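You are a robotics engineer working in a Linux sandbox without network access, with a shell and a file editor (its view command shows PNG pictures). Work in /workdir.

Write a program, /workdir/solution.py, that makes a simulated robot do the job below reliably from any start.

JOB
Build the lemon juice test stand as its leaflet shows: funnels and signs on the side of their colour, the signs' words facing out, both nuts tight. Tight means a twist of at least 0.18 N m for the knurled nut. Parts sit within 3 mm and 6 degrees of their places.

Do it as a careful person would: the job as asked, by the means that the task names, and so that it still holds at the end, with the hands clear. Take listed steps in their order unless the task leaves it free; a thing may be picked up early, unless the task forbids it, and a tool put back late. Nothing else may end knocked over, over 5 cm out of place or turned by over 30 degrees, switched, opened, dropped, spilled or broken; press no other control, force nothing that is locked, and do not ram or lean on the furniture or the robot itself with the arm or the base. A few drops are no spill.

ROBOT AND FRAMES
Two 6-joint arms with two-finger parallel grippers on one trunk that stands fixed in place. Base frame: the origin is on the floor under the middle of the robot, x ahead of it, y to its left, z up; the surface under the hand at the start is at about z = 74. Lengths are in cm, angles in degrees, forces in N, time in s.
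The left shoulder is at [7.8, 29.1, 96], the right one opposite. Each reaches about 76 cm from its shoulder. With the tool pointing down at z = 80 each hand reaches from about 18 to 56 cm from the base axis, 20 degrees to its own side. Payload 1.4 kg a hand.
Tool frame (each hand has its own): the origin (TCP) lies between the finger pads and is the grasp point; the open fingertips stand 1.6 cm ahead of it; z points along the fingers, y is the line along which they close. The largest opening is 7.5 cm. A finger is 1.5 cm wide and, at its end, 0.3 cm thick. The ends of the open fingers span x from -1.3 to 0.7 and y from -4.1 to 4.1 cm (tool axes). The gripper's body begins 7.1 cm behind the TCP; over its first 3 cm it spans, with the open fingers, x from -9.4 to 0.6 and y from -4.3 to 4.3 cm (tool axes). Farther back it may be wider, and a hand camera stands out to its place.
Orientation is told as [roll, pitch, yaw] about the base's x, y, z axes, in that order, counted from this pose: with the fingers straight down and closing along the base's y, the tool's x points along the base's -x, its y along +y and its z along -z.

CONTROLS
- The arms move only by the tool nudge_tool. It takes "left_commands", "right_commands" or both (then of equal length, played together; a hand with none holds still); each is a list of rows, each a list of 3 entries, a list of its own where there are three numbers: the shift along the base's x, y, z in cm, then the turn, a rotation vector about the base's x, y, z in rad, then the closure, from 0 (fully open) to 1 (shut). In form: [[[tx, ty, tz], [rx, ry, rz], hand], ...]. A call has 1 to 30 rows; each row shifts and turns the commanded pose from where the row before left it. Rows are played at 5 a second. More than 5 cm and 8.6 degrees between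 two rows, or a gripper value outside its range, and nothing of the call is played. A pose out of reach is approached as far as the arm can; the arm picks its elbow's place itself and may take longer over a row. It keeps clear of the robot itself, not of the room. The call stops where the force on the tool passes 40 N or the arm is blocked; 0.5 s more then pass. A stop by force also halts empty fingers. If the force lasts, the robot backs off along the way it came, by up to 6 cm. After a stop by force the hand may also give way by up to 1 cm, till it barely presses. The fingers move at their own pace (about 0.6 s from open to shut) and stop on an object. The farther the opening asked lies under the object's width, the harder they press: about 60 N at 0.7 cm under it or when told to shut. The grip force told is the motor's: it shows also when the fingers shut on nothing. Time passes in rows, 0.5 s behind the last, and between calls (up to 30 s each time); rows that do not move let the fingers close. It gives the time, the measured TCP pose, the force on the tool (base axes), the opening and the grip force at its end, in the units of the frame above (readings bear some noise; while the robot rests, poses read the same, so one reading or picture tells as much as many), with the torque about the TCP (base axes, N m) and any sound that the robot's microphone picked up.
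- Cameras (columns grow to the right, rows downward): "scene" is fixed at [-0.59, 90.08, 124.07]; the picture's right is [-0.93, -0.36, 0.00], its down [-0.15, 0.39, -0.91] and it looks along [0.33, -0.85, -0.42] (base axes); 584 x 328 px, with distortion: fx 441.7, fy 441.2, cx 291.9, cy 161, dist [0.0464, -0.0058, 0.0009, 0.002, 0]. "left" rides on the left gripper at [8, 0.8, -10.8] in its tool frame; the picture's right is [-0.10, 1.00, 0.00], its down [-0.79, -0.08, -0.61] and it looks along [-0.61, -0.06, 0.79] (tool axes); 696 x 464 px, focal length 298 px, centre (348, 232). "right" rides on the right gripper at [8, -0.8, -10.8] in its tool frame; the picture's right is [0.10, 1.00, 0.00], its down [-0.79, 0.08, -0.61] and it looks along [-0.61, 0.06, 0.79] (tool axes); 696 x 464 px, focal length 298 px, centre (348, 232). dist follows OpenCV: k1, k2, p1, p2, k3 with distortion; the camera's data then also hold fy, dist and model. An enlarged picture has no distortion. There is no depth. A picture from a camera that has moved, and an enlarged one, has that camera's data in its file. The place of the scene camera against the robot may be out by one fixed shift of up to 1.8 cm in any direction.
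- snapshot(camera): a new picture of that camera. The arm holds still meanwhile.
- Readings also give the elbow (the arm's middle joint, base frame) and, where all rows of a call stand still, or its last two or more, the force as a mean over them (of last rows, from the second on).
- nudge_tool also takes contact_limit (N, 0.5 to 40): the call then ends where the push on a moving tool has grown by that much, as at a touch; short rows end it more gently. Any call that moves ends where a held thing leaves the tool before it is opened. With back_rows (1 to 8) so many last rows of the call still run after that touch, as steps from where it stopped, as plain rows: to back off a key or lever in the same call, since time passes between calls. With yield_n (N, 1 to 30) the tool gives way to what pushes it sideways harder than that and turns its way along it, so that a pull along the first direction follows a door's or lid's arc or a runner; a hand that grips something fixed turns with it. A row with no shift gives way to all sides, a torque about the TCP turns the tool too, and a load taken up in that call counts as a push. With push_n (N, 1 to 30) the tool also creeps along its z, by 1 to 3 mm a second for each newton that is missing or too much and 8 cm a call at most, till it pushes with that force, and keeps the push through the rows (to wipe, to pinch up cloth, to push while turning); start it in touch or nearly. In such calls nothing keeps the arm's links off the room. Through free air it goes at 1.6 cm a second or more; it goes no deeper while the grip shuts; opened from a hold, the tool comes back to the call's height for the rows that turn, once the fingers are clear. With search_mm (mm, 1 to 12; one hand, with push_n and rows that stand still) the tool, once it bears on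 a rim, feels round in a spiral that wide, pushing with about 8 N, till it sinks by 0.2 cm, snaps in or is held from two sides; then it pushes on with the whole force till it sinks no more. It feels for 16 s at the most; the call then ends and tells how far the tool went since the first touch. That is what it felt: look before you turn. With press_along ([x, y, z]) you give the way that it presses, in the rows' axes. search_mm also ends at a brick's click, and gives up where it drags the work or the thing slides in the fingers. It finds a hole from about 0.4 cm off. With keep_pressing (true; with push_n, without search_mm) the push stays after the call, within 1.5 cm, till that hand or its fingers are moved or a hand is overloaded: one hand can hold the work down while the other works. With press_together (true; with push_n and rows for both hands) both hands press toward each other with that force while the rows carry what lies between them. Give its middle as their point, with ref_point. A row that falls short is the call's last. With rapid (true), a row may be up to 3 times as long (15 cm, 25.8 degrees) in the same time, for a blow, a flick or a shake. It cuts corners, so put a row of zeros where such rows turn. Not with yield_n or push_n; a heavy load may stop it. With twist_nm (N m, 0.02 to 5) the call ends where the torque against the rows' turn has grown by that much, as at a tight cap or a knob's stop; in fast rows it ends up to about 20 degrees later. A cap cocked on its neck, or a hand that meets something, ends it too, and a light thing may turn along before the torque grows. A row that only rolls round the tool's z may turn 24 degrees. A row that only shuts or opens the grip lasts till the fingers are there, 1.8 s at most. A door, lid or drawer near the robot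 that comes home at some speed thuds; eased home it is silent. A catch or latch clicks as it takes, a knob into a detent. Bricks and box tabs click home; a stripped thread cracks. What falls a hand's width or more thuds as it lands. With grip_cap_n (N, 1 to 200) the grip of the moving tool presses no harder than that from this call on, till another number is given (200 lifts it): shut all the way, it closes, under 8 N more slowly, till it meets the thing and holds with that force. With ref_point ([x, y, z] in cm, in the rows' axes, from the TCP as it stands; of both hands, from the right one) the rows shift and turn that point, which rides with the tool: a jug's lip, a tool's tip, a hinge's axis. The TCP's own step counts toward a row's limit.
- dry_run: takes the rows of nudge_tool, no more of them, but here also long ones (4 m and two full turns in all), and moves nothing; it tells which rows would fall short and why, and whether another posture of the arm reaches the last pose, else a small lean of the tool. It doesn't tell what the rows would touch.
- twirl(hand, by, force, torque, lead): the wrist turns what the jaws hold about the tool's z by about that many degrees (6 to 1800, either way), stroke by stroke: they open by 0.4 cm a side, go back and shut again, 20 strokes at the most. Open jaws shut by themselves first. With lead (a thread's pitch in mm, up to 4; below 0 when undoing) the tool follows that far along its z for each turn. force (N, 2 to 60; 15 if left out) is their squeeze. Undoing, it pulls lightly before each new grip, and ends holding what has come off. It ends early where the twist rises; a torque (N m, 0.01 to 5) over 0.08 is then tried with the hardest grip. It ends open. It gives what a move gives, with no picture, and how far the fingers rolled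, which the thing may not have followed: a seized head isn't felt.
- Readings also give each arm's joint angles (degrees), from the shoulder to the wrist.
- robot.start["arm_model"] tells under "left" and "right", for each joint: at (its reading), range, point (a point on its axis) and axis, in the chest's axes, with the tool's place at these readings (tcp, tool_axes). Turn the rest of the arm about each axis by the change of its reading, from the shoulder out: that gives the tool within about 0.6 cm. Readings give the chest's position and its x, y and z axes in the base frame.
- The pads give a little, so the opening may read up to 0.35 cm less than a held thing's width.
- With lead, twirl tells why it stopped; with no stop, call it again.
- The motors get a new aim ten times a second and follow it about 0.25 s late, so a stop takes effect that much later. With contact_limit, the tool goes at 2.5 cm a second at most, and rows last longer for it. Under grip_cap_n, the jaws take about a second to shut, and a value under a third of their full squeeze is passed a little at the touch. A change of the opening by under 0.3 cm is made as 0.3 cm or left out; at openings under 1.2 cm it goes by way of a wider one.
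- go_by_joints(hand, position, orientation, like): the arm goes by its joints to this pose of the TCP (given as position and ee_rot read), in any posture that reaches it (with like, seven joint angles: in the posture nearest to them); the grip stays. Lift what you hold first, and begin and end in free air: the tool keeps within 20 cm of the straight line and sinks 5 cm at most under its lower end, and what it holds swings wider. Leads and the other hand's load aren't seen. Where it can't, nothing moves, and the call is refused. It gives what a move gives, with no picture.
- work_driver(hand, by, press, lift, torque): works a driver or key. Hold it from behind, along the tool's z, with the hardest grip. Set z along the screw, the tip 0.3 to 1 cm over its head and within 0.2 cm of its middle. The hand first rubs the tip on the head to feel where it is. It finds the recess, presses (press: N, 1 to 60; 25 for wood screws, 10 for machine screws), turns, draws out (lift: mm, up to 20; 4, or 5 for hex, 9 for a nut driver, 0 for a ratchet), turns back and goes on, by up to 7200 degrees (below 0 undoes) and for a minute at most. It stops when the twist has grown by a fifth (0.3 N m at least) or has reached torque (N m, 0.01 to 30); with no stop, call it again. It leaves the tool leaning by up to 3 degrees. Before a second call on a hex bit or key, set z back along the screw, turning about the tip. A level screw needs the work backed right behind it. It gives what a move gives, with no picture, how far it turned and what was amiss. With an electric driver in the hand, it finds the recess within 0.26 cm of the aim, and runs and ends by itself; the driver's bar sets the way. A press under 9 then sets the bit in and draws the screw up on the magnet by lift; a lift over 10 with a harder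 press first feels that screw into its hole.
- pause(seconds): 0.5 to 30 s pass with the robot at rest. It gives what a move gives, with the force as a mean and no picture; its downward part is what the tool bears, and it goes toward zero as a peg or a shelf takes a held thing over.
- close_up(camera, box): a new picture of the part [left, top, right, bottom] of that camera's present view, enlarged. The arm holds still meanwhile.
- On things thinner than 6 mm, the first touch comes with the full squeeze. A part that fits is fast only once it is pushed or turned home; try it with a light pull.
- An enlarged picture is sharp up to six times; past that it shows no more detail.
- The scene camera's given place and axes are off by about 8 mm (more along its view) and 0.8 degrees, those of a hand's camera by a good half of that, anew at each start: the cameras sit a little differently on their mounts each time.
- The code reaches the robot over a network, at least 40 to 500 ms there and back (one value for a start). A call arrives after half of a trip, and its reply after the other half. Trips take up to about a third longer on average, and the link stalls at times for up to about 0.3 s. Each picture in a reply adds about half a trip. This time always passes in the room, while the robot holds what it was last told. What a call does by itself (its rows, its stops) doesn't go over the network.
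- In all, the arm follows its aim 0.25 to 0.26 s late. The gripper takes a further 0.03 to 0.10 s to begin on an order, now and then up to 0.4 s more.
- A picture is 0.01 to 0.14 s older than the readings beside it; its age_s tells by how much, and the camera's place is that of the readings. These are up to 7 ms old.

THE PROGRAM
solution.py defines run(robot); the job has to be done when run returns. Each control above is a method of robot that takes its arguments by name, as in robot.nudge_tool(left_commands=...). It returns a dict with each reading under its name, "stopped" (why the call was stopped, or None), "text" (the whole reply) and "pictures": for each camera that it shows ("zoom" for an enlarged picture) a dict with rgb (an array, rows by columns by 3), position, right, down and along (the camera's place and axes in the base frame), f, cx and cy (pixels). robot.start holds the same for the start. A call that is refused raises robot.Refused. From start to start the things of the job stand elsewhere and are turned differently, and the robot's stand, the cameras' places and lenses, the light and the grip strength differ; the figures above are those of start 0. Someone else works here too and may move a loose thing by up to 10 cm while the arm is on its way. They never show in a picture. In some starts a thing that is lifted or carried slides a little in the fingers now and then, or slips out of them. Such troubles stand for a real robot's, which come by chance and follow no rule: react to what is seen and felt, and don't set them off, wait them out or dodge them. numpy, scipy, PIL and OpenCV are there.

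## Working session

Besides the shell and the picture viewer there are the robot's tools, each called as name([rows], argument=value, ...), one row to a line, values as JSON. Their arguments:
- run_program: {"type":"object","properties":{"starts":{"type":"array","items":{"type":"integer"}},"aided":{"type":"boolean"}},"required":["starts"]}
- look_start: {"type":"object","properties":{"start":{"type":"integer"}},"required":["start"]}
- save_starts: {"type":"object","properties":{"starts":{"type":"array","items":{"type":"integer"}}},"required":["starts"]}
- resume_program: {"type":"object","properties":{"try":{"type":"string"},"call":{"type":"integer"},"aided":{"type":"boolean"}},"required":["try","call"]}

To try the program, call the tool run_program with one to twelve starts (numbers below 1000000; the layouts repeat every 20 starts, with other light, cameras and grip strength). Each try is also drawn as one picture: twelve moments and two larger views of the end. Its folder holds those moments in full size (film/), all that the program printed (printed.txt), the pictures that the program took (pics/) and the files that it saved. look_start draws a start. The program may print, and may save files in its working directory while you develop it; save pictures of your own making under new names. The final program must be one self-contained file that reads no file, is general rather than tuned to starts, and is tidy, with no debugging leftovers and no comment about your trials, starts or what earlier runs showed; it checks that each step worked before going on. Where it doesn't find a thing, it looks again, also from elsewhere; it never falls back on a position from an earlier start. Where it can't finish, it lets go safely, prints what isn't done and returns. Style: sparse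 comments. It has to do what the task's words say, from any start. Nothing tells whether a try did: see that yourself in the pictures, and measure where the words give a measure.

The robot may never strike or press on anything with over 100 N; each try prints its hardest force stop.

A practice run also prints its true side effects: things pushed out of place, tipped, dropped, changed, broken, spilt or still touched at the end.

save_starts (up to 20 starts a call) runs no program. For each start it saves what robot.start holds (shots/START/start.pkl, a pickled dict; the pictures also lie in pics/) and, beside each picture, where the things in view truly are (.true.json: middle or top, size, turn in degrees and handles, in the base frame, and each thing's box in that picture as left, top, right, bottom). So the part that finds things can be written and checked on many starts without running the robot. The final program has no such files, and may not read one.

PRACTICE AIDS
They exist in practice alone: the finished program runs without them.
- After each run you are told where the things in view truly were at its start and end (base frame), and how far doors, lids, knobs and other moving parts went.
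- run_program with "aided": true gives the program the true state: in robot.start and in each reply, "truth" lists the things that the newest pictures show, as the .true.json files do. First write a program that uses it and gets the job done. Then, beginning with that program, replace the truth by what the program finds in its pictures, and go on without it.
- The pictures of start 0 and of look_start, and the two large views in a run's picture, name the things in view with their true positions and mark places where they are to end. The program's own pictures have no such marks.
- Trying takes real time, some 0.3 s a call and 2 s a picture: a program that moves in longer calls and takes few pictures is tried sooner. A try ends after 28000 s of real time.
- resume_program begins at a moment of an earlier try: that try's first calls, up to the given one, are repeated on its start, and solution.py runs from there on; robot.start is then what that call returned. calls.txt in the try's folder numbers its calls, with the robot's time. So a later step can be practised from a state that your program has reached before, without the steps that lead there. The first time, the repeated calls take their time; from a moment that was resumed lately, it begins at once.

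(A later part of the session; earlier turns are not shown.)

```bash
cd /workdir && sed -n 1,520p solution.py
```

```text
"""Builds the lemon juice test stand with two soft arms and their hand cameras.

Lengths are in cm and angles in degrees; poses are 4x4 matrices in the base frame.
"""
import collections
import contextlib
import copy
import itertools

import cv2
import numpy as np
from scipy import ndimage
from scipy.linalg import eigh
from scipy.optimize import least_squares
from scipy.sparse.csgraph import dijkstra
from scipy.spatial import ConvexHull
from scipy.spatial.transform import Rotation

TABLE = 74.0
X, Y, Z = 0, 1, 2


class Trouble(Exception):
    """A step did not work out."""


class NoWay(Trouble):
    """A move can't be made; the arm has not stirred."""


class Astray(Trouble):
    """A part has left the fingers, or is not where it was thought to be."""


class Amiss(Trouble):
    """What a part is to go into does not show where it should, or does not take it."""


class Lost(Exception):
    """A part is nowhere to be found."""


# ---------------------------------------------------------------- geometry

def turn(axis, angle):
    a = np.radians(np.asarray(angle, float))
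    T = np.tile(np.eye(4), a.shape + (1, 1))
    i, j = (axis + 1) % 3, (axis + 2) % 3
    T[..., i, i] = T[..., j, j] = np.cos(a)
    T[..., j, i], T[..., i, j] = np.sin(a), -np.sin(a)
    return T


def shift(x=0.0, y=0.0, z=0.0):
    p = np.stack(np.broadcast_arrays(x, y, z), -1)
    T = np.tile(np.eye(4), p.shape[:-1] + (1, 1))
    T[..., :3, 3] = p
    return T


def standing(x, y, z=TABLE, yaw=0.0):
    return shift(x, y, z) @ turn(Z, yaw)


def inv(T):
    return np.linalg.inv(T)


def apply(T, points):
    return np.asarray(points, float) @ np.swapaxes(T[..., :3, :3], -1, -2) + (
        T[:3, 3] if T.ndim == 2 else T[..., None, :3, 3])


def moved(T, step):
    """T shifted by step[:3] and turned about its own origin by step[3:], in base axes."""
    step = np.asarray(step, float)
    out = np.tile(T, step.shape[:-1] + (1, 1))
    out[..., :3, :3] = Rotation.from_rotvec(np.radians(step[..., 3:])).as_matrix() @ T[:3, :3]
    out[..., :3, 3] += step[..., :3]
    return out


def step_to(A, B):
    way = B[..., :3, 3] - A[..., :3, 3]
    spin = Rotation.from_matrix((B[..., :3, :3] @ np.swapaxes(A[..., :3, :3], -1, -2)).reshape(-1, 3, 3))
    return np.concatenate([way, np.degrees(spin.as_rotvec()).reshape(way.shape)], -1)


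def norm(v):
    return np.linalg.norm(v, axis=-1)


def wrap(angle, period=360.0):
    return (angle + period / 2) % period - period / 2


def yaw_of(T):
    return np.degrees(np.arctan2(T[..., 1, 0], T[..., 0, 0]))


def lean_of(T):
    return np.degrees(np.arccos(np.clip(T[..., 2, 2], -1, 1)))


def upright(T):
    return standing(*T[:3, 3], yaw_of(T))


def pointing(heading, tilt):
    """Tool pointing down, its tip swung forward by tilt along the heading."""
    return turn(Z, heading) @ turn(Y, 180 - np.asarray(tilt, float))


def ring(r, z, n=16, x=0.0, y=0.0):
    a = np.linspace(0, 2 * np.pi, n, endpoint=False)
    return np.stack([x + r * np.cos(a), y + r * np.sin(a), np.full(n, float(z))], 1)


class Solid:
    """A convex body, for hiding things from a camera and for keeping clear of."""

    def __init__(self, corners):
        self.corners = np.asarray(corners, float)
        hull = ConvexHull(self.corners)
        self.planes = np.unique(hull.equations.round(4), axis=0)
        self.middle = self.corners.mean(0)
        self.radius = norm(self.corners - self.middle).max()

    def distance(self, points):
        return (points @ self.planes[:, :3].T + self.planes[:, 3]).max(-1)

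    def gap(self, T, points, reach):
        """How far the points are from the body at the pose T, counted up to the reach."""
        near = norm(points - apply(T, self.middle)) < self.radius + reach
        gaps = np.full(near.shape, np.inf)
        gaps[near] = self.distance(apply(inv(T), points[near]))
        return np.minimum(gaps, reach)

    def hides(self, eye, points, slack):
        at_eye = self.planes[:, :3] @ eye + self.planes[:, 3] - slack
        rate = (points - eye) @ self.planes[:, :3].T
        t = -at_eye / np.where(np.abs(rate) < 1e-9, 1e-9, rate)
        enter = np.where(rate < 0, t, 0).max(-1)
        leave = np.where(rate >= 0, t, 1).min(-1)
        return enter < np.minimum(leave, 1)

    def skin(self, spacing):
        low, high = self.corners.min(0), self.corners.max(0)
        axes = [np.linspace(a, b, int((b - a) / spacing) + 2) for a, b in zip(low, high)]
        grid = np.stack(np.meshgrid(*axes), -1).reshape(-1, 3)
        d = self.distance(grid)
        return np.concatenate([grid[(d < 1e-3) & (d > -0.6 * spacing)], self.corners])


def block(xs, ys, zs):
    return Solid(list(itertools.product(xs, ys, zs)))


def drum(*profile):
    return Solid(np.concatenate([ring(r, z) for r, z in profile]))


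# ---------------------------------------------------------------- the arms

JOINT_LOW = np.array([-140, -85, 5, -87, -87, -117.0])
JOINT_HIGH = np.array([140, 115, 172, 87, 87, 117.0])
UPPER_ARM, FOREARM, FOREARM_BEND = 26.4, np.hypot(6, 24.5), np.degrees(np.arctan2(6, 24.5))
# With the elbow straighter than this, the joints' friction reads as a large force.
STRETCHED = 33
WRIST_TO_TCP = shift(4.4, 0, 16.63)
FULL_OPENING = 7.5
FRICTION = np.array([0.65, 0.5, 1.06, 1.15, 1.25, 1.0])
SWING_PLAY, GEAR_GIVE = 0.18, 0.06
STIFFNESS = np.array([80, 80, 80, 10, 10, 10.0])
PULSE_START, PULSE_SLOPE = 1.35, 1.8


def chain(side, q):
    """Frames of the elbow, the pitch joint, the wrist and the tool."""
    q = np.moveaxis(np.asarray(q, float), -1, 0)
    elbow = shift(6, 30 * side, 96) @ turn(Z, q[0]) @ shift(2) @ turn(Y, q[1]) @ shift(z=UPPER_ARM)
    pitch = elbow @ turn(Y, q[2]) @ shift(-6, 0, 24.5)
    wrist = pitch @ turn(Y, q[3]) @ shift(z=7.4) @ turn(X, q[4])
    return elbow, pitch, wrist, wrist @ turn(Z, q[5]) @ WRIST_TO_TCP


def forward(side, q):
    return chain(side, q)[-1]


def inverse(side, T):
    """Joint angles for a tool pose; NaN where it is out of reach."""
    w = (T @ inv(WRIST_TO_TCP))[..., :3, 3] - [6, 30 * side, 96]
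    swing = np.degrees(np.arctan2(w[..., 1], w[..., 0]))
    M = turn(Z, -swing) @ T
    pitch = np.degrees(np.arctan2(M[..., 0, 2], M[..., 2, 2])) % 360
    lean = np.degrees(np.arcsin(np.clip(-M[..., 1, 2], -1, 1)))
    roll = yaw_of(turn(X, -lean) @ turn(Y, -pitch) @ M)
    x = np.hypot(w[..., 0], w[..., 1]) - 2 - 7.4 * np.sin(np.radians(pitch))
    z = w[..., 2] - 7.4 * np.cos(np.radians(pitch))
    c = (x * x + z * z - UPPER_ARM ** 2 - FOREARM ** 2) / (2 * UPPER_ARM * FOREARM)
    e = np.arccos(np.where(np.abs(c) <= 1, c, np.nan))
    shoulder = np.degrees(np.arctan2(x, z) - np.arctan2(FOREARM * np.sin(e), UPPER_ARM + FOREARM * np.cos(e)))
    elbow = np.degrees(e) + FOREARM_BEND
    return np.stack([swing, shoulder, elbow, pitch - shoulder - elbow, lean, roll], -1)


def jacobian(side, q, point=np.eye(4)):
    return step_to(forward(side, q) @ point, forward(side, q + 0.01 * np.eye(6)) @ point).T / 0.01


def leeway(q):
    """Degrees left to the nearest joint limit, or to the stretched elbow."""
    room = np.minimum(q - JOINT_LOW, JOINT_HIGH - q).min(-1)
    return np.nan_to_num(np.minimum(room, (q[..., 2] - STRETCHED) / 2), nan=-99.0)


def loading(q):
    """Friction and sag of each joint as angles; both grow with the weight that it bears."""
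    a = np.radians(np.cumsum(q[1:4]))
    wrist = (0.089 + 0.067 * np.cos(np.radians(q[4]))) * np.sin(a[2])
    elbow = wrist + 0.55 * np.sin(a[1] - 0.24)
    shoulder = elbow + 0.9 * np.sin(a[0])
    return FRICTION + [0, 1.25 * abs(shoulder), 0, 4 * abs(wrist), 0, 0], np.array([0, -0.35 * shoulder, -0.3 * elbow, 0, 0, 0])


def nominal_mount(side):
    """The hand camera's pose in its tool frame."""
    T = shift(8.0, 0.77 * side, -10.77)
    axes = [[-0.0972 * side, 0.9953, -0.001], [-0.7866, -0.077 * side, -0.6126], [-0.6098, -0.0596 * side, 0.7903]]
    T[:3, :3] = Rotation.from_matrix(np.transpose(axes)).as_matrix()
    return T


def paces(count, ramp=5):
    """Steps, as shares of the top speed, that ease in and out."""
    k = np.arange(count) + 0.5
    return np.minimum(1, np.minimum(k, count - k) / ramp)


class Arm:
    """One arm: its readings, its calibration and moves that allow for the joints' friction."""

    def __init__(self, robot, name):
        self.robot, self.name = robot, name
        self.side = 1 if name == "left" else -1
        self.mount = nominal_mount(self.side)
        self.errors = np.zeros(15)
        self.gain, self.bias = np.ones(6), np.zeros(6)
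        self.threshold = np.full((2, 6), PULSE_START)
        self.load = self.grasp = self.mate = None
        self.read(robot.start, None)
        self.opening = FULL_OPENING

    def pose_read(self):
        T = shift(*self.reading[0])
        T[:3, :3] = Rotation.from_euler("xyz", self.reading[1], degrees=True).as_matrix()
        return T @ turn(Y, 180)

    def read(self, reply, command):
        """Joint angles, sharpened by the finer reading of the tool's place and freed of the gears' play."""
        j, s = reply[self.name + "_joint angles"], -self.side
        q = np.array([s * j[0], j[1], j[3], j[4], s * (j[5] - 90), s * j[6]])
        self.reading = reply[self.name + "_position"], reply[self.name + "_ee_rot"]
        weight = 1 / np.array([0.012] * 3 + [0.04] * 3)
        A = np.vstack([jacobian(self.side, q) * weight[:, None], np.eye(6) / 0.035])
        b = np.r_[step_to(forward(self.side, q), self.pose_read()) * weight, np.zeros(6)]
        q = q + np.linalg.lstsq(A, b, rcond=None)[0]
        self.command = q if command is None else command
        strain = self.command - q - loading(q)[1]
        self.q = q - np.r_[np.clip(2 * strain[0], -SWING_PLAY, SWING_PLAY), GEAR_GIVE * strain[1:]]
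        self.width = reply[self.name + "_grip_width"]

    def tool_at(self, q, errors=None):
        """errors: six joint offsets, the shift of the arm's foot, six for the camera's mount."""
        errors = self.errors if errors is None else errors
        return shift(*errors[6:9]) @ forward(self.side, q + errors[:6])

    def camera_mount(self, errors=None):
        return moved(self.mount, (self.errors if errors is None else errors)[9:])

    def joints(self, T):
        return inverse(self.side, shift(*-self.errors[6:9]) @ T) - self.errors[:6]

    @property
    def friction(self):
        return self.gain * loading(self.q)[0]

    @property
    def sag(self):
        return self.bias + loading(self.q)[1]

    @property
    def rest(self):
        """A command that strains nothing but keeps the swing joint's play taken up."""
        return self.q + self.sag + np.eye(6)[0] * np.copysign(0.65 * self.friction[0], self.command[0] - self.q[0])

    @property
    def tool(self):
        return self.tool_at(self.q)

    def rows(self, commands):
        commands = np.vstack([self.command, commands])
        commands[1:] = np.clip(commands[1:], JOINT_LOW, JOINT_HIGH)
        commands[1:, 2] = np.maximum(commands[1:, 2], FOREARM_BEND + 2)
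        T = forward(self.side, commands)
        self.command = commands[-1]
        closure = float(np.clip(1 - self.opening / FULL_OPENING, 0, 1))
        return [[d[:3].tolist(), np.radians(d[3:]).tolist(), closure] for d in step_to(T[:-1], T[1:])]

    def send(self, commands, **options):
        return send({self: commands}, **options)

    def with_lead(self, path):
        """Commands that run ahead of each joint by as much as its friction holds it back."""
        commands, last, way = [], self.q.copy(), np.zeros(6)
        lead = self.command - self.q
        way[0] = np.copysign(0.65, lead[0])
        for q in path:
            going = np.abs(q - last) > 0.12
            way = np.where(going, np.sign(q - last), way)
            last = np.where(going, q, last)
            friction, sag = loading(q)
            lead = lead + np.clip(self.bias + sag + way * self.gain * friction - lead, -1.6, 1.6)
            commands.append(q + lead)
        self.way = way
        return np.array(commands)

    def learn(self, travelled):
        clear = np.abs(travelled) > 0.6
        miss = np.clip(self.command - self.q - self.way * self.friction - self.sag, -0.4, 0.4) * clear
        self.bias[1:] = np.clip(self.bias + 0.15 * miss, -0.4, 0.4)[1:]
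        self.gain = np.clip(self.gain + 0.15 * miss * self.way, 0.6, 1.5)

    def timed(self, corners, speed):
        """Rows along a joint path, easing in and out; speed is the top step in cm a row."""
        corners = np.vstack([self.q, corners])
        fine = np.concatenate([np.linspace(a, b, 6)[1:] for a, b in zip(corners[:-1], corners[1:])])
        fine = np.vstack([self.q, fine])
        T = forward(self.side, fine)
        d = step_to(T[:-1], T[1:])
        length = np.maximum.reduce([norm(d[:, :3]), 0.65 * norm(d[:, 3:]), 0.5 * np.abs(np.diff(fine, axis=0)).max(1)])
        s = np.r_[0, np.cumsum(length + 1e-6)]
        calls = int(s[-1] / (25 * speed)) + 1
        count = next(n for n in range(4, 31) if paces(n).sum() * speed * calls >= s[-1])
        t = np.cumsum(np.tile(paces(count), calls))
        t *= s[-1] / t[-1]
        return np.stack([np.interp(t, s, fine[:, j]) for j in range(6)], 1)

    def follow(self, corners, speed=3.2, free=True, **options):
        start = self.q
        for _ in range(2):
            path = self.timed(corners, speed)
            before = path[max(0, len(path) - 5)] if len(path) > 5 else self.q.copy()
            reply = self.send(self.with_lead(path), **options)
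            # Taking up the joints' friction at the start can pass for a blocked arm.
            if "blocked" not in (reply["stopped"] or "") or np.abs(self.q - start).max() > 3:
                break
        if free and not reply["stopped"]:
            self.learn(path[-1] - before)
        return reply

    def straight(self, A, B):
        d = step_to(A, B)
        n = int(max(norm(d[:3]), 0.3 * norm(d[3:])) / 1.0) + 1
        return self.joints(moved(A, np.linspace(0, 1, n + 1)[1:, None] * d))

    def line(self, T, speed=1.2, **options):
        path = self.straight(self.tool, T)
        if not np.isfinite(path).all() or leeway(path[-1]) < -5:
            raise NoWay("a pose is out of reach")
        return self.follow(path, speed, **options)

    def pulse(self, step):
        """Jerks each joint of the wrist just hard enough to slip by its small step."""
        way, before = np.sign(step), self.q.copy()
        rest = np.where(way, self.rest + step / 2, self.command)
        which = (way > 0).astype(int), np.arange(6)
        self.send([rest, rest + way * self.threshold[which] * self.friction + PULSE_SLOPE * step, rest])
        made = way * (self.q - before)
        short = np.clip(PULSE_SLOPE * (np.abs(step) - made), -0.5, 0.5) + 0.1 * (made < 0.02)
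        self.threshold[which] = np.clip(self.threshold[which] + 0.45 * short * np.abs(way), 0.6, 2.4)

    def steps_to(self, goal, point, tolerance, radius):
        """Steps of the shoulder and the wrist that bring a point riding with the tool to the goal."""
        weight = 1 / np.array([tolerance, tolerance, 0.01, 2.0, 2.0, min(3.0, np.degrees(tolerance / radius))])
        J = jacobian(self.side, self.q, point) * weight[:, None]
        miss = step_to(self.tool @ point, goal) * weight
        options = []
        for wrist in itertools.product((0, 1), repeat=3):
            A = J * (0, 1, 0, *wrist)
            step = np.linalg.solve(A.T @ A + 0.01 * np.eye(6), A.T @ miss)
            options.append((norm(miss - A @ step) ** 2 + 1.0 * sum(wrist), step))
        return min(options, key=lambda option: option[0])[1]

    def trim(self, goal, point, tolerance=0.035, tries=7, radius=3.0):
        """Sets the wrist so that the shoulder alone would bring the point to the goal."""
        self.relax()
        self.threshold += 0.2 * (PULSE_START - self.threshold)
        for _ in range(tries):
            step = self.steps_to(goal, point, tolerance, radius) * [0, 0, 0, 1, 1, 1]
            if not step.any():
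                break
            self.pulse(np.clip(step, -0.9, 0.9))

    def sink(self, depth, point):
        """Lowers by the shoulder alone; with the other joints at rest, friction can't bend the path."""
        angle = -depth / jacobian(self.side, self.q, point)[2, 1]
        lead = self.q[1] + self.sag[1] + np.sign(angle) * self.friction[1]
        commands = np.tile(self.command, (5, 1))
        commands[:, 1] = lead + angle * np.linspace(0, 1, 5)
        return self.send(commands)

    def settle(self, tool):
        """Takes up what friction has left of the way to a pose."""
        self.trim(tool, np.eye(4), 0.08, 4)
        for _ in range(2):
            if not -0.25 < self.tool[2, 3] - tool[2, 3] < 0.15:
                self.sink(self.tool[2, 3] - tool[2, 3], np.eye(4))

    def bracing(self, force, point, q=None):
        """How far the joints must be commanded past their place for a point of the tool to exert a force."""
        J = jacobian(self.side, self.q if q is None else q, point)
        return np.degrees(np.degrees(J[:3]).T @ force / 100 / STIFFNESS)

    def wiggle(self, force, point, rows=8, strength=1.3):
        """Presses down while the wrist shakes off its friction."""
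        push = self.bracing(np.array([0, 0, -force]), point)
        push[1:3] += np.sign(push[1:3]) * self.friction[1:3]
        k = np.arange(rows)[:, None]
        shake = np.hstack([np.zeros((rows, 3)), np.cos(k * np.pi / 2 + np.array([0, 1, 0.5]) * np.pi / 2)])
        fade = np.minimum(1, (rows - 1 - k) / 2)
        return self.send(self.rest + push * np.minimum(1, (k + 1) / 3) + strength * fade * shake * self.friction)

    def relax(self):
        return self.send([self.rest])

    def reset(self):
        """Commands the pose that the tool has, after the robot has changed the command by itself."""
        place, turned_to = self.reading
        command = inverse(self.side, self.pose_read())
        command = command if np.isfinite(command).all() else self.q
        try:
            self.read(self.robot.go_by_joints(hand=self.name, position=place, orientation=turned_to), command)
        except self.robot.Refused:
            self.command = command

    def grip(self, opening, force=None):
        self.opening = opening
        return self.send([self.command], **({} if force is None else {"grip_cap_n": force}))


def send(commands, **options):
    """Plays joint commands on one arm or both; a stop leaves each arm commanded where it stands."""
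    arms, count = list(commands), max(len(c) for c in commands.values())
    paths = np.array([np.vstack([arm.command, c, np.tile(c[-1], (count - len(c), 1))]) for arm, c in commands.items()])
    tools = forward(1, paths)
    steps = step_to(tools[:, :-1], tools[:, 1:])
    pieces = np.maximum(norm(steps[..., :3]) / 4.7, norm(steps[..., 3:]) / 8.2).max(0).astype(int) + 1
    paths = np.concatenate([np.linspace(paths[:, i], paths[:, i + 1], n + 1, axis=1)[:, 1:] for i, n in enumerate(pieces)], 1)
    for start in range(0, paths.shape[1], 30):
        rows = {arm.name + "_commands": arm.rows(path[start:start + 30]) for arm, path in zip(arms, paths)}
        reply = arms[0].robot.nudge_tool(**rows, **options)
        for arm in (arms[0], arms[0].mate):
            arm.read(reply, None if reply["stopped"] else arm.command)
        short = "out of reach" in reply["text"]
        if short or reply["stopped"]:
            for arm in (arms[0], arms[0].mate) if reply["stopped"] else arms:
                arm.reset()
        for arm in (arms[0], arms[0].mate):
            if arm.load and ("left the tool" in (reply["stopped"] or "") or arm.width < 0.3 * arm.grasp.width):
                part, held = arm.load
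                part.pose, arm.load = arm.tool @ held, None
                raise Astray(f"the {part.name} has slipped out")
        if short or reply["stopped"]:
            break
    return reply

# ---------------------------------------------------------------- shapes of the parts and of the hand

def edge(a, b, n, inset=0.1):
    """Edge samples: rows of a point and the direction of the edge there."""
    a, b = np.array(a, float), np.array(b, float)
    inset = min(inset, 0.5 / norm(b - a))
    points = a + np.linspace(inset, 1 - inset, n)[:, None] * (b - a)
    return np.hstack([points, np.tile((b - a) / norm(b - a), (n, 1))])


def frame(hx, hy, z, counts, x=0.0, y=0.0):
    c = [(x - hx, y - hy, z), (x + hx, y - hy, z), (x + hx, y + hy, z), (x - hx, y + hy, z)]
    return np.vstack([edge(c[i], c[(i + 1) % 4], counts[i % 2]) for i in range(4)])


def uprights(hx, hy, z0, z1, n, x=0.0, y=0.0):
    return np.vstack([edge((x + i * hx, y + j * hy, z0), (x + i * hx, y + j * hy, z1), n)
                      for i in (-1, 1) for j in (-1, 1)])


def circle(r, z, n, x=0.0, y=0.0):
    return np.hstack([ring(r, z, n, x, y), ring(1, 0, n)[:, [1, 0, 2]] * [-1, 1, 0]])


def creases(corners, spacing):
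    """Edge samples of a convex body, each followed by the normals of the two faces that meet there."""
    hull, found = ConvexHull(corners), []
    for i, k in np.ndindex(hull.neighbors.shape):
        normals = hull.equations[[i, hull.neighbors[i, k]], :3]
        if i < hull.neighbors[i, k] and normals[0] @ normals[1] < 0.999:
            a, b = corners[np.delete(hull.simplices[i], k)]
            found += [np.r_[row, normals.ravel()] for row in edge(a, b, int(norm(b - a) / spacing))]
    return np.array(found)


def grid(xs, ys, zs):
    return np.array(list(itertools.product(xs, ys, zs)), float)


class Shape:
    """A part with its origin in the middle of its foot; it looks the same after a turn by period (0: any turn).
```

run_program(starts=[240,241,242,243,244,245,246,247,248,249,250,251])

```text
start 240: the program ran to its end; ended at 1690 s after 878 calls; force stops 0; side effects: none; picture: runs/066_start240/film.png
truly, at the start (base frame, cm): marble slab middle [44.0, 4.0, 75.1], turned -101.0 degrees; funnel bridge middle [30.9, 4.5, 74.6], turned -90.0 degrees; square post middle [52.0, 36.6, 81.4], turned -79.0 degrees; test glass middle [27.8, 44.2, 77.8], turned -43.0 degrees; blue sign middle [47.8, 27.7, 77.7], turned -79.0 degrees; blue funnel middle [66.7, -37.2, 76.7], turned -74.0 degrees; pip sieve middle [36.3, -21.1, 75.6], turned 177.0 degrees; reamer cone middle [21.5, 0.7, 76.7], turned 163.0 degrees; square post middle [53.3, 29.5, 81.4], turned -79.0 degrees; test glass middle [27.2, 35.1, 77.8], turned 159.0 degrees; red sign middle [46.1, 36.3, 77.7], turned -79.0 degrees; red funnel middle [53.4, -21.8, 76.7], turned -118.0 degrees; pip sieve middle [30.1, -34.3, 75.6], turned -23.0 degrees; reamer cone middle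 [40.6, -33.1, 76.7], turned -130.0 degrees; knurled nut middle [35.6, 23.3, 74.8], turned -103.0 degrees; knurled nut middle [23.8, 7.9, 74.8], turned 1.0 degrees
truly, at the end (base frame, cm): marble slab middle [43.3, -1.4, 75.1], turned -101.0 degrees; funnel bridge middle [44.3, -1.6, 87.0], turned -101.0 degrees; square post middle [46.7, 10.6, 81.6], turned -103.0 degrees; test glass middle [45.3, 3.5, 79.3], turned -99.0 degrees; blue sign middle [41.3, 10.0, 77.5], turned -101.0 degrees; blue funnel middle [44.3, 3.7, 87.9], turned -102.0 degrees; pip sieve middle [43.4, -6.8, 91.2], turned 169.0 degrees; reamer cone middle [45.2, 3.6, 92.7], turned 170.0 degrees; square post middle [41.9, -13.8, 81.6], turned -103.0 degrees; test glass middle [43.2, -6.7, 79.3], turned 59.0 degrees; red sign middle [37.1, -11.1, 77.5], turned -102.0 degrees; red funnel middle [42.5, -6.5, 87.9], turned -101.0 degrees; pip sieve middle [45.3, 3.6, 91.2], turned -12.0 degrees; reamer cone middle [43.3, -6.7, 92.7], turned -101.0 degrees; knurled nut middle [46.7, 10.6, 88.4], turned 135.0 degrees; knurled nut middle [41.9, -13.8, 88.4], turned -94.0 degrees
The stand is built.

start 241: the program ran to its end; ended at 1799 s after 908 calls; force stops 0; side effects: none; picture: runs/066_start241/film.png
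truly, at the start (base frame, cm): marble slab middle [44.3, -4.1, 75.1], turned -87.0 degrees; funnel bridge middle [28.2, -7.0, 74.6], turned -89.0 degrees; square post middle [49.5, 25.7, 81.4], turned -102.0 degrees; test glass middle [56.4, -1.3, 77.8], turned 109.0 degrees; blue sign middle [42.1, 19.1, 77.7], turned -102.0 degrees; blue funnel middle [55.5, -44.3, 76.7], turned 89.0 degrees; pip sieve middle [38.8, -25.3, 75.6], turned -91.0 degrees; square post middle [47.9, 18.7, 81.4], turned -102.0 degrees; test glass middle [48.9, 37.4, 77.8], turned -65.0 degrees; red sign middle [44.0, 27.7, 77.7], turned -102.0 degrees; red funnel middle [50.8, -26.5, 76.7], turned 85.0 degrees; pip sieve middle [41.3, -38.9, 75.6], turned -85.0 degrees; knurled nut middle [55.3, 7.1, 74.8], turned 172.0 degrees; knurled nut middle [33.4, 12.8, 74.8], turned 47.0 degrees; post holder middle [46.0, 22.8, 75.2], turned -102.0 degrees; leaflet middle [73.6, -13.2, 87.3], turned -90.0 degrees
truly, at the end (base frame, cm): marble slab middle [44.3, -4.1, 75.1], turned -87.0 degrees; funnel bridge middle [45.3, -4.1, 87.0], turned -87.0 degrees; square post middle [44.6, 8.4, 81.6], turned -89.0 degrees; test glass middle [45.7, -9.3, 79.3], turned 97.0 degrees; blue sign middle [39.6, 6.5, 77.5], turned -87.0 degrees; blue funnel middle [44.2, 1.1, 87.9], turned -87.0 degrees; pip sieve middle [45.7, -9.3, 91.2], turned -87.0 degrees; reamer cone middle [45.8, -9.3, 92.7], turned -87.0 degrees; square post middle [46.0, -16.5, 81.6], turned -179.0 degrees; test glass middle [44.9, 1.2, 79.3], turned -123.0 degrees; red sign middle [40.7, -15.1, 77.5], turned -87.0 degrees; red funnel middle [44.7, -9.4, 87.9], turned -87.0 degrees; pip sieve middle [45.2, 1.1, 91.2], turned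 -87.0 degrees; reamer cone middle [45.2, 1.2, 92.7], turned 93.0 degrees; knurled nut middle [46.0, -16.5, 88.4], turned -138.0 degrees; knurled nut middle [44.6, 8.4, 88.4], turned 14.0 degrees
truly, parts that move: right fridge door turns from 0 (shut) to 100 (open) degrees: 0 at the start, 0 to 0 on the way, 0 at the end
The stand is built.

start 242: the program ran to its end; ended at 1814 s after 867 calls; force stops 0; side effects: none; picture: runs/066_start242/film.png
truly, at the start (base frame, cm): marble slab middle [47.9, 8.8, 75.1], turned -94.0 degrees; funnel bridge middle [32.6, 8.6, 74.6], turned -101.0 degrees; square post middle [49.1, 39.5, 81.4], turned -84.0 degrees; test glass middle [22.8, 22.5, 77.8], turned 170.0 degrees; blue sign middle [44.2, 30.9, 77.7], turned -84.0 degrees; blue funnel middle [63.2, -26.7, 76.7], turned 7.0 degrees; pip sieve middle [39.8, -14.0, 75.6], turned -93.0 degrees; reamer cone middle [29.7, -19.7, 76.7], turned 104.0 degrees; square post middle [49.9, 32.4, 81.4], turned -84.0 degrees; test glass middle [59.0, 50.7, 77.8], turned 119.0 degrees; red sign middle [43.3, 39.7, 77.7], turned -84.0 degrees; red funnel middle [51.6, -12.6, 76.7], turned -93.0 degrees; pip sieve middle [40.3, -30.6, 75.6], turned 64.0 degrees; reamer cone middle [26.3, -28.1, 76.7], turned -52.0 degrees; knurled nut middle [22.8, 14.8, 74.8], turned -20.0 degrees; knurled nut middle [30.7, 26.9, 74.8], turned -155.0 degrees
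truly, at the end (base frame, cm): marble slab middle [47.9, 8.8, 75.1], turned -94.0 degrees; funnel bridge middle [48.8, 8.7, 87.0], turned -94.0 degrees; square post middle [49.8, 21.1, 81.6], turned -96.0 degrees; test glass middle [48.5, 3.6, 79.3], turned 75.0 degrees; blue sign middle [44.5, 19.8, 77.5], turned -94.0 degrees; blue funnel middle [48.3, 13.9, 87.9], turned -95.0 degrees; pip sieve middle [48.3, 3.6, 91.2], turned -94.0 degrees; reamer cone middle [48.3, 3.6, 92.7], turned 86.0 degrees; square post middle [48.1, -3.7, 81.6], turned -96.0 degrees; test glass middle [49.2, 13.9, 79.3], turned 85.0 degrees; red sign middle [43.0, -1.6, 77.5], turned -94.0 degrees; red funnel middle [47.5, 3.7, 87.9], turned -93.0 degrees; pip sieve middle [49.3, 13.8, 91.2], turned 175.0 degrees; reamer cone middle [49.3, 13.7, 92.7], turned -5.0 degrees; knurled nut middle [48.1, -3.7, 88.4], turned -41.0 degrees; knurled nut middle [49.8, 21.1, 88.4], turned 115.0 degrees
The stand is built.

start 243: the program ran to its end; ended at 2107 s after 1088 calls; force stops 0; side effects: none; picture: runs/066_start243/film.png
truly, at the start (base frame, cm): marble slab middle [58.3, -2.9, 75.1], turned -76.0 degrees; funnel bridge middle [38.9, -14.5, 74.6], turned -91.0 degrees; square post middle [62.1, 32.5, 81.4], turned -74.0 degrees; test glass middle [36.4, 6.2, 77.8], turned 34.0 degrees; blue sign middle [58.7, 23.2, 77.7], turned -74.0 degrees; blue funnel middle [63.3, -38.7, 76.7], turned -70.0 degrees; pip sieve middle [48.3, -27.5, 75.6], turned -89.0 degrees; reamer cone middle [38.7, -35.2, 76.7], turned -153.0 degrees; square post middle [64.1, 25.5, 81.4], turned -74.0 degrees; test glass middle [43.0, 16.4, 77.8], turned 123.0 degrees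; red sign middle [56.3, 31.7, 77.7], turned -74.0 degrees; red funnel middle [60.0, -25.2, 76.7], turned -87.0 degrees; pip sieve middle [49.4, -47.3, 75.6], turned 26.0 degrees; reamer cone middle [35.6, -44.3, 76.7], turned 27.0 degrees; knurled nut middle [46.4, 27.3, 74.8], turned 107.0 degrees; knurled nut middle [36.8, 34.8, 74.8], turned -94.0 degrees
truly, at the end (base frame, cm): marble slab middle [58.3, -2.9, 75.1], turned -76.0 degrees; funnel bridge middle [59.2, -2.6, 87.0], turned -75.0 degrees; square post middle [56.1, 9.5, 81.6], turned -78.0 degrees; test glass middle [60.5, -7.7, 79.3], turned 16.0 degrees; blue sign middle [51.6, 6.6, 77.5], turned -76.0 degrees; blue funnel middle [56.9, 2.1, 87.9], turned -76.0 degrees; pip sieve middle [60.5, -7.7, 91.2], turned -75.0 degrees; reamer cone middle [60.5, -7.7, 92.7], turned -75.0 degrees; square post middle [62.4, -14.8, 81.6], turned -168.0 degrees; test glass middle [58.0, 2.4, 79.3], turned 122.0 degrees; red sign middle [56.9, -14.4, 77.5], turned -76.0 degrees; red funnel middle [59.7, -7.9, 87.9], turned -74.0 degrees; pip sieve middle [57.7, 2.3, 91.2], turned 105.0 degrees; reamer cone middle [57.8, 2.3, 92.7], turned 105.0 degrees; knurled nut middle [56.1, 9.5, 88.4], turned -154.0 degrees; post holder middle [60.4, 28.4, 75.2], turned -74.0 degrees
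The stand is built.

start 244: the program ran to its end; ended at 1788 s after 927 calls; force stops 0; side effects: none; picture: runs/066_start244/film.png
truly, at the start (base frame, cm): marble slab middle [50.4, 0.3, 75.1], turned -88.0 degrees; funnel bridge middle [34.8, 7.8, 74.6], turned -79.0 degrees; square post middle [56.1, 37.6, 81.4], turned -88.0 degrees; test glass middle [40.4, 38.7, 77.8], turned 7.0 degrees; blue sign middle [50.6, 29.3, 77.7], turned -88.0 degrees; blue funnel middle [60.9, -40.3, 76.7], turned 150.0 degrees; pip sieve middle [36.3, -16.1, 75.6], turned -70.0 degrees; reamer cone middle [25.4, -11.9, 76.7], turned -121.0 degrees; square post middle [56.4, 30.4, 81.4], turned -88.0 degrees; test glass middle [28.2, 39.3, 77.8], turned 68.0 degrees; red sign middle [50.2, 38.1, 77.7], turned -88.0 degrees; red funnel middle [49.3, -21.5, 76.7], turned -84.0 degrees; pip sieve middle [41.3, -35.0, 75.6], turned 161.0 degrees; reamer cone middle [25.7, -29.8, 76.7], turned -123.0 degrees; knurled nut middle [39.2, 31.6, 74.8], turned 21.0 degrees; knurled nut middle [23.2, -1.8, 74.8], turned -147.0 degrees
truly, at the end (base frame, cm): marble slab middle [50.4, 0.3, 75.1], turned -88.0 degrees; funnel bridge middle [51.3, 0.3, 87.0], turned -88.0 degrees; square post middle [50.8, 12.8, 81.6], turned -90.0 degrees; test glass middle [51.5, -4.8, 79.3], turned -51.0 degrees; blue sign middle [45.7, 10.9, 77.5], turned -88.0 degrees; blue funnel middle [50.2, 5.4, 87.9], turned -89.0 degrees; pip sieve middle [51.4, -5.0, 91.2], turned -87.0 degrees; reamer cone middle [51.4, -4.9, 92.7], turned -177.0 degrees; square post middle [51.9, -12.2, 81.6], turned -180.0 degrees; test glass middle [51.1, 5.6, 79.3], turned -17.0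 degrees; red sign middle [46.7, -10.7, 77.5], turned -88.0 degrees; red funnel middle [50.5, -5.0, 87.9], turned -87.0 degrees; pip sieve middle [51.1, 5.5, 91.2], turned -87.0 degrees; reamer cone middle [51.2, 5.5, 92.7], turned -87.0 degrees; knurled nut middle [50.8, 12.8, 88.4], turned 79.0 degrees; knurled nut middle [51.9, -12.2, 88.4], turned -102.0 degrees
The stand is built.

start 245: the program ran to its end; ended at 2033 s after 1032 calls; force stops 0; side effects: none; picture: runs/066_start245/film.png
truly, at the start (base frame, cm): marble slab middle [58.4, -1.2, 75.1], turned -77.0 degrees; funnel bridge middle [42.0, 1.1, 74.6], turned -96.0 degrees; square post middle [68.4, 31.9, 81.4], turned -90.0 degrees; test glass middle [38.9, 27.7, 77.8], turned -57.0 degrees; blue sign middle [62.7, 23.9, 77.7], turned -90.0 degrees; blue funnel middle [69.5, -43.1, 76.7], turned 81.0 degrees; pip sieve middle [42.1, -44.9, 75.6], turned -159.0 degrees; reamer cone middle [38.9, -30.5, 76.7], turned 129.0 degrees; square post middle [68.5, 24.7, 81.4], turned -90.0 degrees; test glass middle [51.0, 35.8, 77.8], turned 174.0 degrees; red sign middle [62.6, 32.7, 77.7], turned -90.0 degrees; red funnel middle [61.9, -24.5, 76.7], turned -83.0 degrees; pip sieve middle [48.9, -25.7, 75.6], turned 3.0 degrees; reamer cone middle [54.1, -50.5, 76.7], turned -141.0 degrees; knurled nut middle [45.3, 22.8, 74.8], turned -81.0 degrees; knurled nut middle [33.7, 12.4, 74.8], turned -95.0 degrees
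truly, at the end (base frame, cm): marble slab middle [58.4, -1.2, 75.1], turned -77.0 degrees; funnel bridge middle [59.3, -0.9, 87.0], turned -77.0 degrees; square post middle [56.7, 11.2, 81.6], turned -170.0 degrees; test glass middle [60.5, -5.9, 79.3], turned -90.0 degrees; blue sign middle [52.0, 8.5, 77.5], turned -77.0 degrees; blue funnel middle [57.2, 3.9, 87.9], turned -76.0 degrees; pip sieve middle [58.2, 4.1, 91.2], turned -167.0 degrees; reamer cone middle [60.6, -5.9, 92.7], turned -167.0 degrees; square post middle [62.1, -13.1, 81.6], turned -170.0 degrees; test glass middle [58.3, 4.1, 79.3], turned 155.0 degrees; red sign middle [56.6, -12.6, 77.5], turned -78.0 degrees; red funnel middle [59.6, -6.1, 87.9], turned -78.0 degrees; pip sieve middle [60.6, -5.9, 91.2], turned 13.0 degrees; reamer cone middle [58.2, 4.0, 92.7], turned -77.0 degrees; knurled nut middle [56.7, 11.2, 88.4], turned -119.0 degrees; knurled nut middle [62.1, -13.1, 88.4], turned 178.0 degrees
The stand is built.

start 246: the program ran to its end; ended at 1902 s after 893 calls; force stops 0; side effects: none; picture: runs/066_start246/film.png
truly, at the start (base frame, cm): marble slab middle [47.3, -4.6, 75.1], turned -95.0 degrees; funnel bridge middle [32.9, -5.1, 74.6], turned -99.0 degrees; square post middle [55.6, 24.4, 81.4], turned -103.0 degrees; test glass middle [23.8, 6.8, 77.8], turned 177.0 degrees; blue sign middle [48.1, 17.9, 77.7], turned -103.0 degrees; blue funnel middle [51.6, -39.6, 76.7], turned -171.0 degrees; pip sieve middle [34.2, -29.4, 75.6], turned -32.0 degrees; reamer cone middle [22.3, -10.5, 76.7], turned 155.0 degrees; square post middle [54.0, 17.4, 81.4], turned -103.0 degrees; test glass middle [31.9, 26.6, 77.8], turned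 -8.0 degrees; red sign middle [50.1, 26.5, 77.7], turned -103.0 degrees; red funnel middle [51.5, -27.2, 76.7], turned -93.0 degrees; pip sieve middle [28.2, -47.7, 75.6], turned -142.0 degrees; reamer cone middle [40.0, -40.9, 76.7], turned 64.0 degrees; knurled nut middle [38.0, 17.3, 74.8], turned -160.0 degrees; knurled nut middle [28.3, 18.2, 74.8], turned 131.0 degrees
truly, at the end (base frame, cm): marble slab middle [47.3, -4.6, 75.1], turned -95.0 degrees; funnel bridge middle [48.3, -4.6, 87.0], turned -95.0 degrees; square post middle [49.4, 7.8, 81.6], turned -97.0 degrees; test glass middle [47.8, -9.9, 79.3], turned 142.0 degrees; blue sign middle [44.1, 6.5, 77.5], turned -95.0 degrees; blue funnel middle [47.8, 0.7, 87.9], turned -96.0 degrees; pip sieve middle [47.9, -9.8, 91.2], turned -5.0 degrees; reamer cone middle [48.0, -9.8, 92.7], turned -95.0 degrees; square post middle [47.3, -17.1, 81.6], turned 173.0 degrees; test glass middle [48.7, 0.6, 79.3], turned -28.0 degrees; red sign middle [42.3, -15.0, 77.5], turned -95.0 degrees; red funnel middle [47.0, -9.6, 87.9], turned -95.0 degrees; pip sieve middle [48.9, 0.6, 91.2], turned -5.0 degrees; reamer cone middle [48.9, 0.7, 92.7], turned 84.0 degrees; knurled nut middle [47.3, -17.1, 88.4], turned 43.0 degrees; knurled nut middle [49.4, 7.8, 88.4], turned 107.0 degrees
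The stand is built.

start 247: the program ran to its end; ended at 1863 s after 994 calls; force stops 0; side effects: none; picture: runs/066_start247/film.png
truly, at the start (base frame, cm): marble slab middle [54.9, 2.7, 75.1], turned -75.0 degrees; funnel bridge middle [36.5, 1.5, 74.6], turned -91.0 degrees; square post middle [60.2, 32.2, 81.4], turned -94.0 degrees; test glass middle [32.3, 22.5, 77.8], turned -73.0 degrees; blue sign middle [53.9, 24.7, 77.7], turned -94.0 degrees; blue funnel middle [75.3, -34.0, 76.7], turned -168.0 degrees; pip sieve middle [39.6, -19.6, 75.6], turned 176.0 degrees; reamer cone middle [25.8, -27.3, 76.7], turned 147.0 degrees; square post middle [59.8, 25.1, 81.4], turned -94.0 degrees; test glass middle [42.4, 34.1, 77.8], turned -138.0 degrees; red sign middle [54.5, 33.4, 77.7], turned -94.0 degrees; red funnel middle [55.6, -21.5, 76.7], turned 173.0 degrees; pip sieve middle [51.0, -34.0, 75.6], turned 165.0 degrees; reamer cone middle [36.8, -44.2, 76.7], turned -48.0 degrees; knurled nut middle [43.3, 43.3, 74.8], turned -138.0 degrees; knurled nut middle [26.7, 12.0, 74.8], turned -108.0 degrees
truly, at the end (base frame, cm): marble slab middle [54.9, 2.7, 75.1], turned -75.0 degrees; funnel bridge middle [55.8, 2.9, 87.0], turned -75.0 degrees; square post middle [52.6, 15.1, 81.6], turned -76.0 degrees; test glass middle [57.2, -2.1, 79.3], turned -58.0 degrees; blue sign middle [48.1, 12.0, 77.5], turned -75.0 degrees; blue funnel middle [53.6, 7.7, 87.9], turned -72.0 degrees; pip sieve middle [57.3, -2.0, 91.2], turned -164.0 degrees; reamer cone middle [57.3, -2.0, 92.7], turned -164.0 degrees; square post middle [59.1, -9.1, 81.6], turned -168.0 degrees; test glass middle [54.5, 8.0, 79.3], turned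 -167.0 degrees; red sign middle [53.6, -8.8, 77.5], turned -75.0 degrees; red funnel middle [56.3, -2.3, 87.9], turned -73.0 degrees; pip sieve middle [54.4, 8.0, 91.2], turned -165.0 degrees; reamer cone middle [54.4, 8.1, 92.7], turned 16.0 degrees; knurled nut middle [52.6, 15.1, 88.4], turned 154.0 degrees; knurled nut middle [59.1, -9.1, 88.4], turned 176.0 degrees
The stand is built.

start 248: the program ran to its end; ended at 2123 s after 1018 calls; force stops 0; side effects: none; picture: runs/066_start248/film.png
truly, at the start (base frame, cm): marble slab middle [52.3, 8.3, 75.1], turned 99.0 degrees; funnel bridge middle [34.4, -13.3, 74.6], turned -86.0 degrees; square post middle [60.2, 44.1, 81.4], turned -71.0 degrees; test glass middle [36.0, 23.8, 77.8], turned -20.0 degrees; blue sign middle [57.4, 34.6, 77.7], turned -71.0 degrees; blue funnel middle [61.4, -30.3, 76.7], turned -100.0 degrees; pip sieve middle [48.9, -15.7, 75.6], turned -67.0 degrees; reamer cone middle [54.3, -40.4, 76.7], turned 140.0 degrees; square post middle [62.6, 37.3, 81.4], turned -71.0 degrees; test glass middle [75.6, 30.8, 77.8], turned 94.0 degrees; red sign middle [54.4, 42.9, 77.7], turned -71.0 degrees; red funnel middle [61.6, -15.5, 76.7], turned -93.0 degrees; pip sieve middle [48.5, -28.7, 75.6], turned -90.0 degrees; reamer cone middle [72.0, -27.0, 76.7], turned -92.0 degrees; knurled nut middle [45.0, 47.9, 74.8], turned -156.0 degrees; knurled nut middle [35.5, 30.9, 74.8], turned 5.0 degrees
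truly, at the end (base frame, cm): marble slab middle [52.3, 8.3, 75.1], turned 99.0 degrees; funnel bridge middle [51.4, 8.1, 87.0], turned -81.0 degrees; square post middle [53.2, -4.2, 81.6], turned -84.0 degrees; test glass middle [50.4, 13.3, 79.3], turned -26.0 degrees; blue sign middle [57.8, -1.8, 77.5], turned 99.0 degrees; blue funnel middle [53.1, 3.2, 87.9], turned 101.0 degrees; pip sieve middle [50.5, 13.2, 91.2], turned 7.0 degrees; reamer cone middle [52.3, 3.1, 92.7], turned -169.0 degrees; square post middle [49.4, 20.5, 81.6], turned -84.0 degrees; test glass middle [52.0, 3.0, 79.3], turned 61.0 degrees; red sign middle [54.8, 19.6, 77.5], turned 98.0 degrees; red funnel middle [51.4, 13.3, 87.9], turned 97.0 degrees; pip sieve middle [52.3, 3.1, 91.2], turned -79.0 degrees; reamer cone middle [50.6, 13.2, 92.7], turned -82.0 degrees; knurled nut middle [53.2, -4.2, 88.4], turned 103.0 degrees; knurled nut middle [49.4, 20.5, 88.4], turned 40.0 degrees
The stand is built.

start 249: the program ran to its end; ended at 2051 s after 1039 calls; force stops 0; side effects: none; picture: runs/066_start249/film.png
truly, at the start (base frame, cm): marble slab middle [55.0, 8.3, 75.1], turned -81.0 degrees; funnel bridge middle [39.3, 5.6, 74.6], turned -97.0 degrees; square post middle [55.7, 37.7, 81.4], turned -90.0 degrees; test glass middle [38.8, 44.4, 77.8], turned 39.0 degrees; blue sign middle [49.9, 29.7, 77.7], turned -90.0 degrees; blue funnel middle [59.5, -37.7, 76.7], turned 129.0 degrees; pip sieve middle [41.3, -17.3, 75.6], turned -75.0 degrees; reamer cone middle [28.9, -10.3, 76.7], turned 172.0 degrees; square post middle [55.7, 30.5, 81.4], turned -90.0 degrees; test glass middle [32.5, 25.1, 77.8], turned 109.0 degrees; red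 sign middle [49.9, 38.5, 77.7], turned -90.0 degrees; red funnel middle [57.1, -14.4, 76.7], turned -80.0 degrees; pip sieve middle [40.6, -28.9, 75.6], turned -97.0 degrees; reamer cone middle [29.9, -20.4, 76.7], turned -113.0 degrees; knurled nut middle [38.7, 28.6, 74.8], turned 49.0 degrees; knurled nut middle [28.1, 11.5, 74.8], turned -154.0 degrees
truly, at the end (base frame, cm): marble slab middle [55.0, 8.3, 75.1], turned -81.0 degrees; funnel bridge middle [55.9, 8.4, 87.0], turned -81.0 degrees; square post middle [54.1, 20.7, 81.6], turned -83.0 degrees; test glass middle [55.2, 13.6, 79.3], turned -10.0 degrees; blue sign middle [49.3, 18.2, 77.5], turned -81.0 degrees; blue funnel middle [54.3, 13.3, 87.9], turned -82.0 degrees; pip sieve middle [56.8, 3.4, 91.2], turned 9.0 degrees; reamer cone middle [56.8, 3.4, 92.7], turned -171.0 degrees; square post middle [57.9, -3.9, 81.6], turned -173.0 degrees; test glass middle [56.8, 3.3, 79.3], turned 116.0 degrees; red sign middle [52.4, -3.0, 77.5], turned -82.0 degrees; red funnel middle [55.9, 3.2, 87.9], turned -81.0 degrees; pip sieve middle [55.2, 13.5, 91.2], turned 8.0 degrees; reamer cone middle [55.3, 13.4, 92.7], turned -82.0 degrees; knurled nut middle [54.1, 20.7, 88.4], turned -5.0 degrees; knurled nut middle [57.9, -3.9, 88.4], turned 120.0 degrees
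The stand is built.

start 250: the program ran to its end; ended at 1868 s after 979 calls; force stops 0; side effects: none; picture: runs/066_start250/film.png
truly, at the start (base frame, cm): marble slab middle [55.4, 12.6, 75.1], turned -96.0 degrees; funnel bridge middle [38.5, 13.2, 74.6], turned 94.0 degrees; square post middle [53.4, 42.4, 81.4], turned -93.0 degrees; test glass middle [49.1, 60.0, 77.8], turned 72.0 degrees; blue sign middle [47.1, 34.8, 77.7], turned -93.0 degrees; blue funnel middle [64.6, -23.1, 76.7], turned -64.0 degrees; pip sieve middle [51.2, -21.3, 75.6], turned 90.0 degrees; reamer cone middle [29.6, -13.3, 76.7], turned 4.0 degrees; square post middle [52.9, 35.2, 81.4], turned -93.0 degrees; test glass middle [65.9, 41.0, 77.8], turned 42.0 degrees; red sign middle [47.6, 43.6, 77.7], turned -93.0 degrees; red funnel middle [58.6, -9.8, 76.7], turned 106.0 degrees; pip sieve middle [40.3, -31.7, 75.6], turned -96.0 degrees; reamer cone middle [37.7, -19.7, 76.7], turned 82.0 degrees; knurled nut middle [29.2, 27.1, 74.8], turned 174.0 degrees; knurled nut middle [52.5, 50.9, 74.8], turned -13.0 degrees
truly, at the end (base frame, cm): marble slab middle [55.4, 12.6, 75.1], turned -96.0 degrees; funnel bridge middle [56.3, 12.5, 87.0], turned 84.0 degrees; square post middle [57.7, 24.9, 81.6], turned -98.0 degrees; test glass middle [56.9, 17.6, 79.3], turned -24.0 degrees; blue sign middle [52.3, 23.8, 77.5], turned -96.0 degrees; blue funnel middle [55.9, 17.8, 87.9], turned -95.0 degrees; pip sieve middle [55.7, 7.4, 91.2], turned 175.0 degrees; reamer cone middle [56.8, 17.8, 92.7], turned 85.0 degrees; square post middle [55.1, 0.0, 81.6], turned -98.0 degrees; test glass middle [55.9, 7.3, 79.3], turned -23.0 degrees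; red sign middle [50.1, 2.3, 77.5], turned -96.0 degrees; red funnel middle [54.9, 7.5, 87.9], turned -96.0 degrees; pip sieve middle [56.7, 17.8, 91.2], turned -5.0 degrees; reamer cone middle [55.7, 7.3, 92.7], turned 85.0 degrees; knurled nut middle [55.1, 0.0, 88.4], turned -179.0 degrees; knurled nut middle [57.7, 24.9, 88.4], turned -143.0 degrees
The stand is built.

start 251: the program ran to its end; ended at 438 s after 138 calls; force stops 0; side effects: none; picture: runs/066_start251/film.png
truly, at the start (base frame, cm): marble slab middle [58.0, -1.2, 75.1], turned 80.0 degrees; funnel bridge middle [41.0, 0.0, 74.6], turned -95.0 degrees; square post middle [61.7, 33.3, 81.4], turned -93.0 degrees; test glass middle [30.5, -6.9, 77.8], turned -15.0 degrees; blue sign middle [55.5, 25.6, 77.7], turned -93.0 degrees; blue funnel middle [71.3, -45.9, 76.7], turned 121.0 degrees; pip sieve middle [50.5, -24.3, 75.6], turned -109.0 degrees; reamer cone middle [31.7, -15.3, 76.7], turned -78.0 degrees; square post middle [61.3, 26.1, 81.4], turned -93.0 degrees; test glass middle [76.3, 28.4, 77.8], turned -35.0 degrees; red sign middle [55.9, 34.4, 77.7], turned -93.0 degrees; red funnel middle [65.0, -30.8, 76.7], turned 86.0 degrees; pip sieve middle [45.6, -47.4, 75.6], turned 3.0 degrees; reamer cone middle [37.8, -30.0, 76.7], turned 153.0 degrees; knurled nut middle [41.1, 17.7, 74.8], turned -1.0 degrees; knurled nut middle [39.2, 35.1, 74.8], turned 98.0 degrees
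truly, at the end (base frame, cm): marble slab middle [58.0, -1.2, 75.1], turned 80.0 degrees; funnel bridge middle [41.0, 0.0, 74.6], turned -95.0 degrees; square post middle [61.7, 33.3, 81.4], turned -93.0 degrees; test glass middle [30.5, -6.9, 77.8], turned -15.0 degrees; blue sign middle [55.5, 25.6, 77.7], turned -93.0 degrees; blue funnel middle [71.3, -45.9, 76.7], turned 121.0 degrees; pip sieve middle [50.5, -24.3, 75.6], turned -109.0 degrees; reamer cone middle [31.7, -15.3, 76.7], turned -78.0 degrees; square post middle [61.3, 26.1, 81.4], turned -93.0 degrees; test glass middle [76.3, 28.4, 77.8], turned -35.0 degrees; red sign middle [55.9, 34.4, 77.7], turned -93.0 degrees; red funnel middle [65.0, -30.8, 76.7], turned 86.0 degrees; pip sieve middle [45.6, -47.4, 75.6], turned 3.0 degrees; reamer cone middle [37.8, -30.0, 76.7], turned 153.0 degrees; knurled nut middle [41.1, 17.7, 74.8], turned -1.0 degrees; knurled nut middle [39.2, 35.1, 74.8], turned 98.0 degrees
Stopped: the glass is not to be found.
Not done: sign on the red side, sign on the blue side, glass on the red side, glass on the blue side, post on the red side, post on the blue side, bridge, nut on the red side, nut on the blue side, funnel on the red side, funnel on the blue side, sieve on the red side, sieve on the blue side, cone on the red side, cone on the blue side
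```

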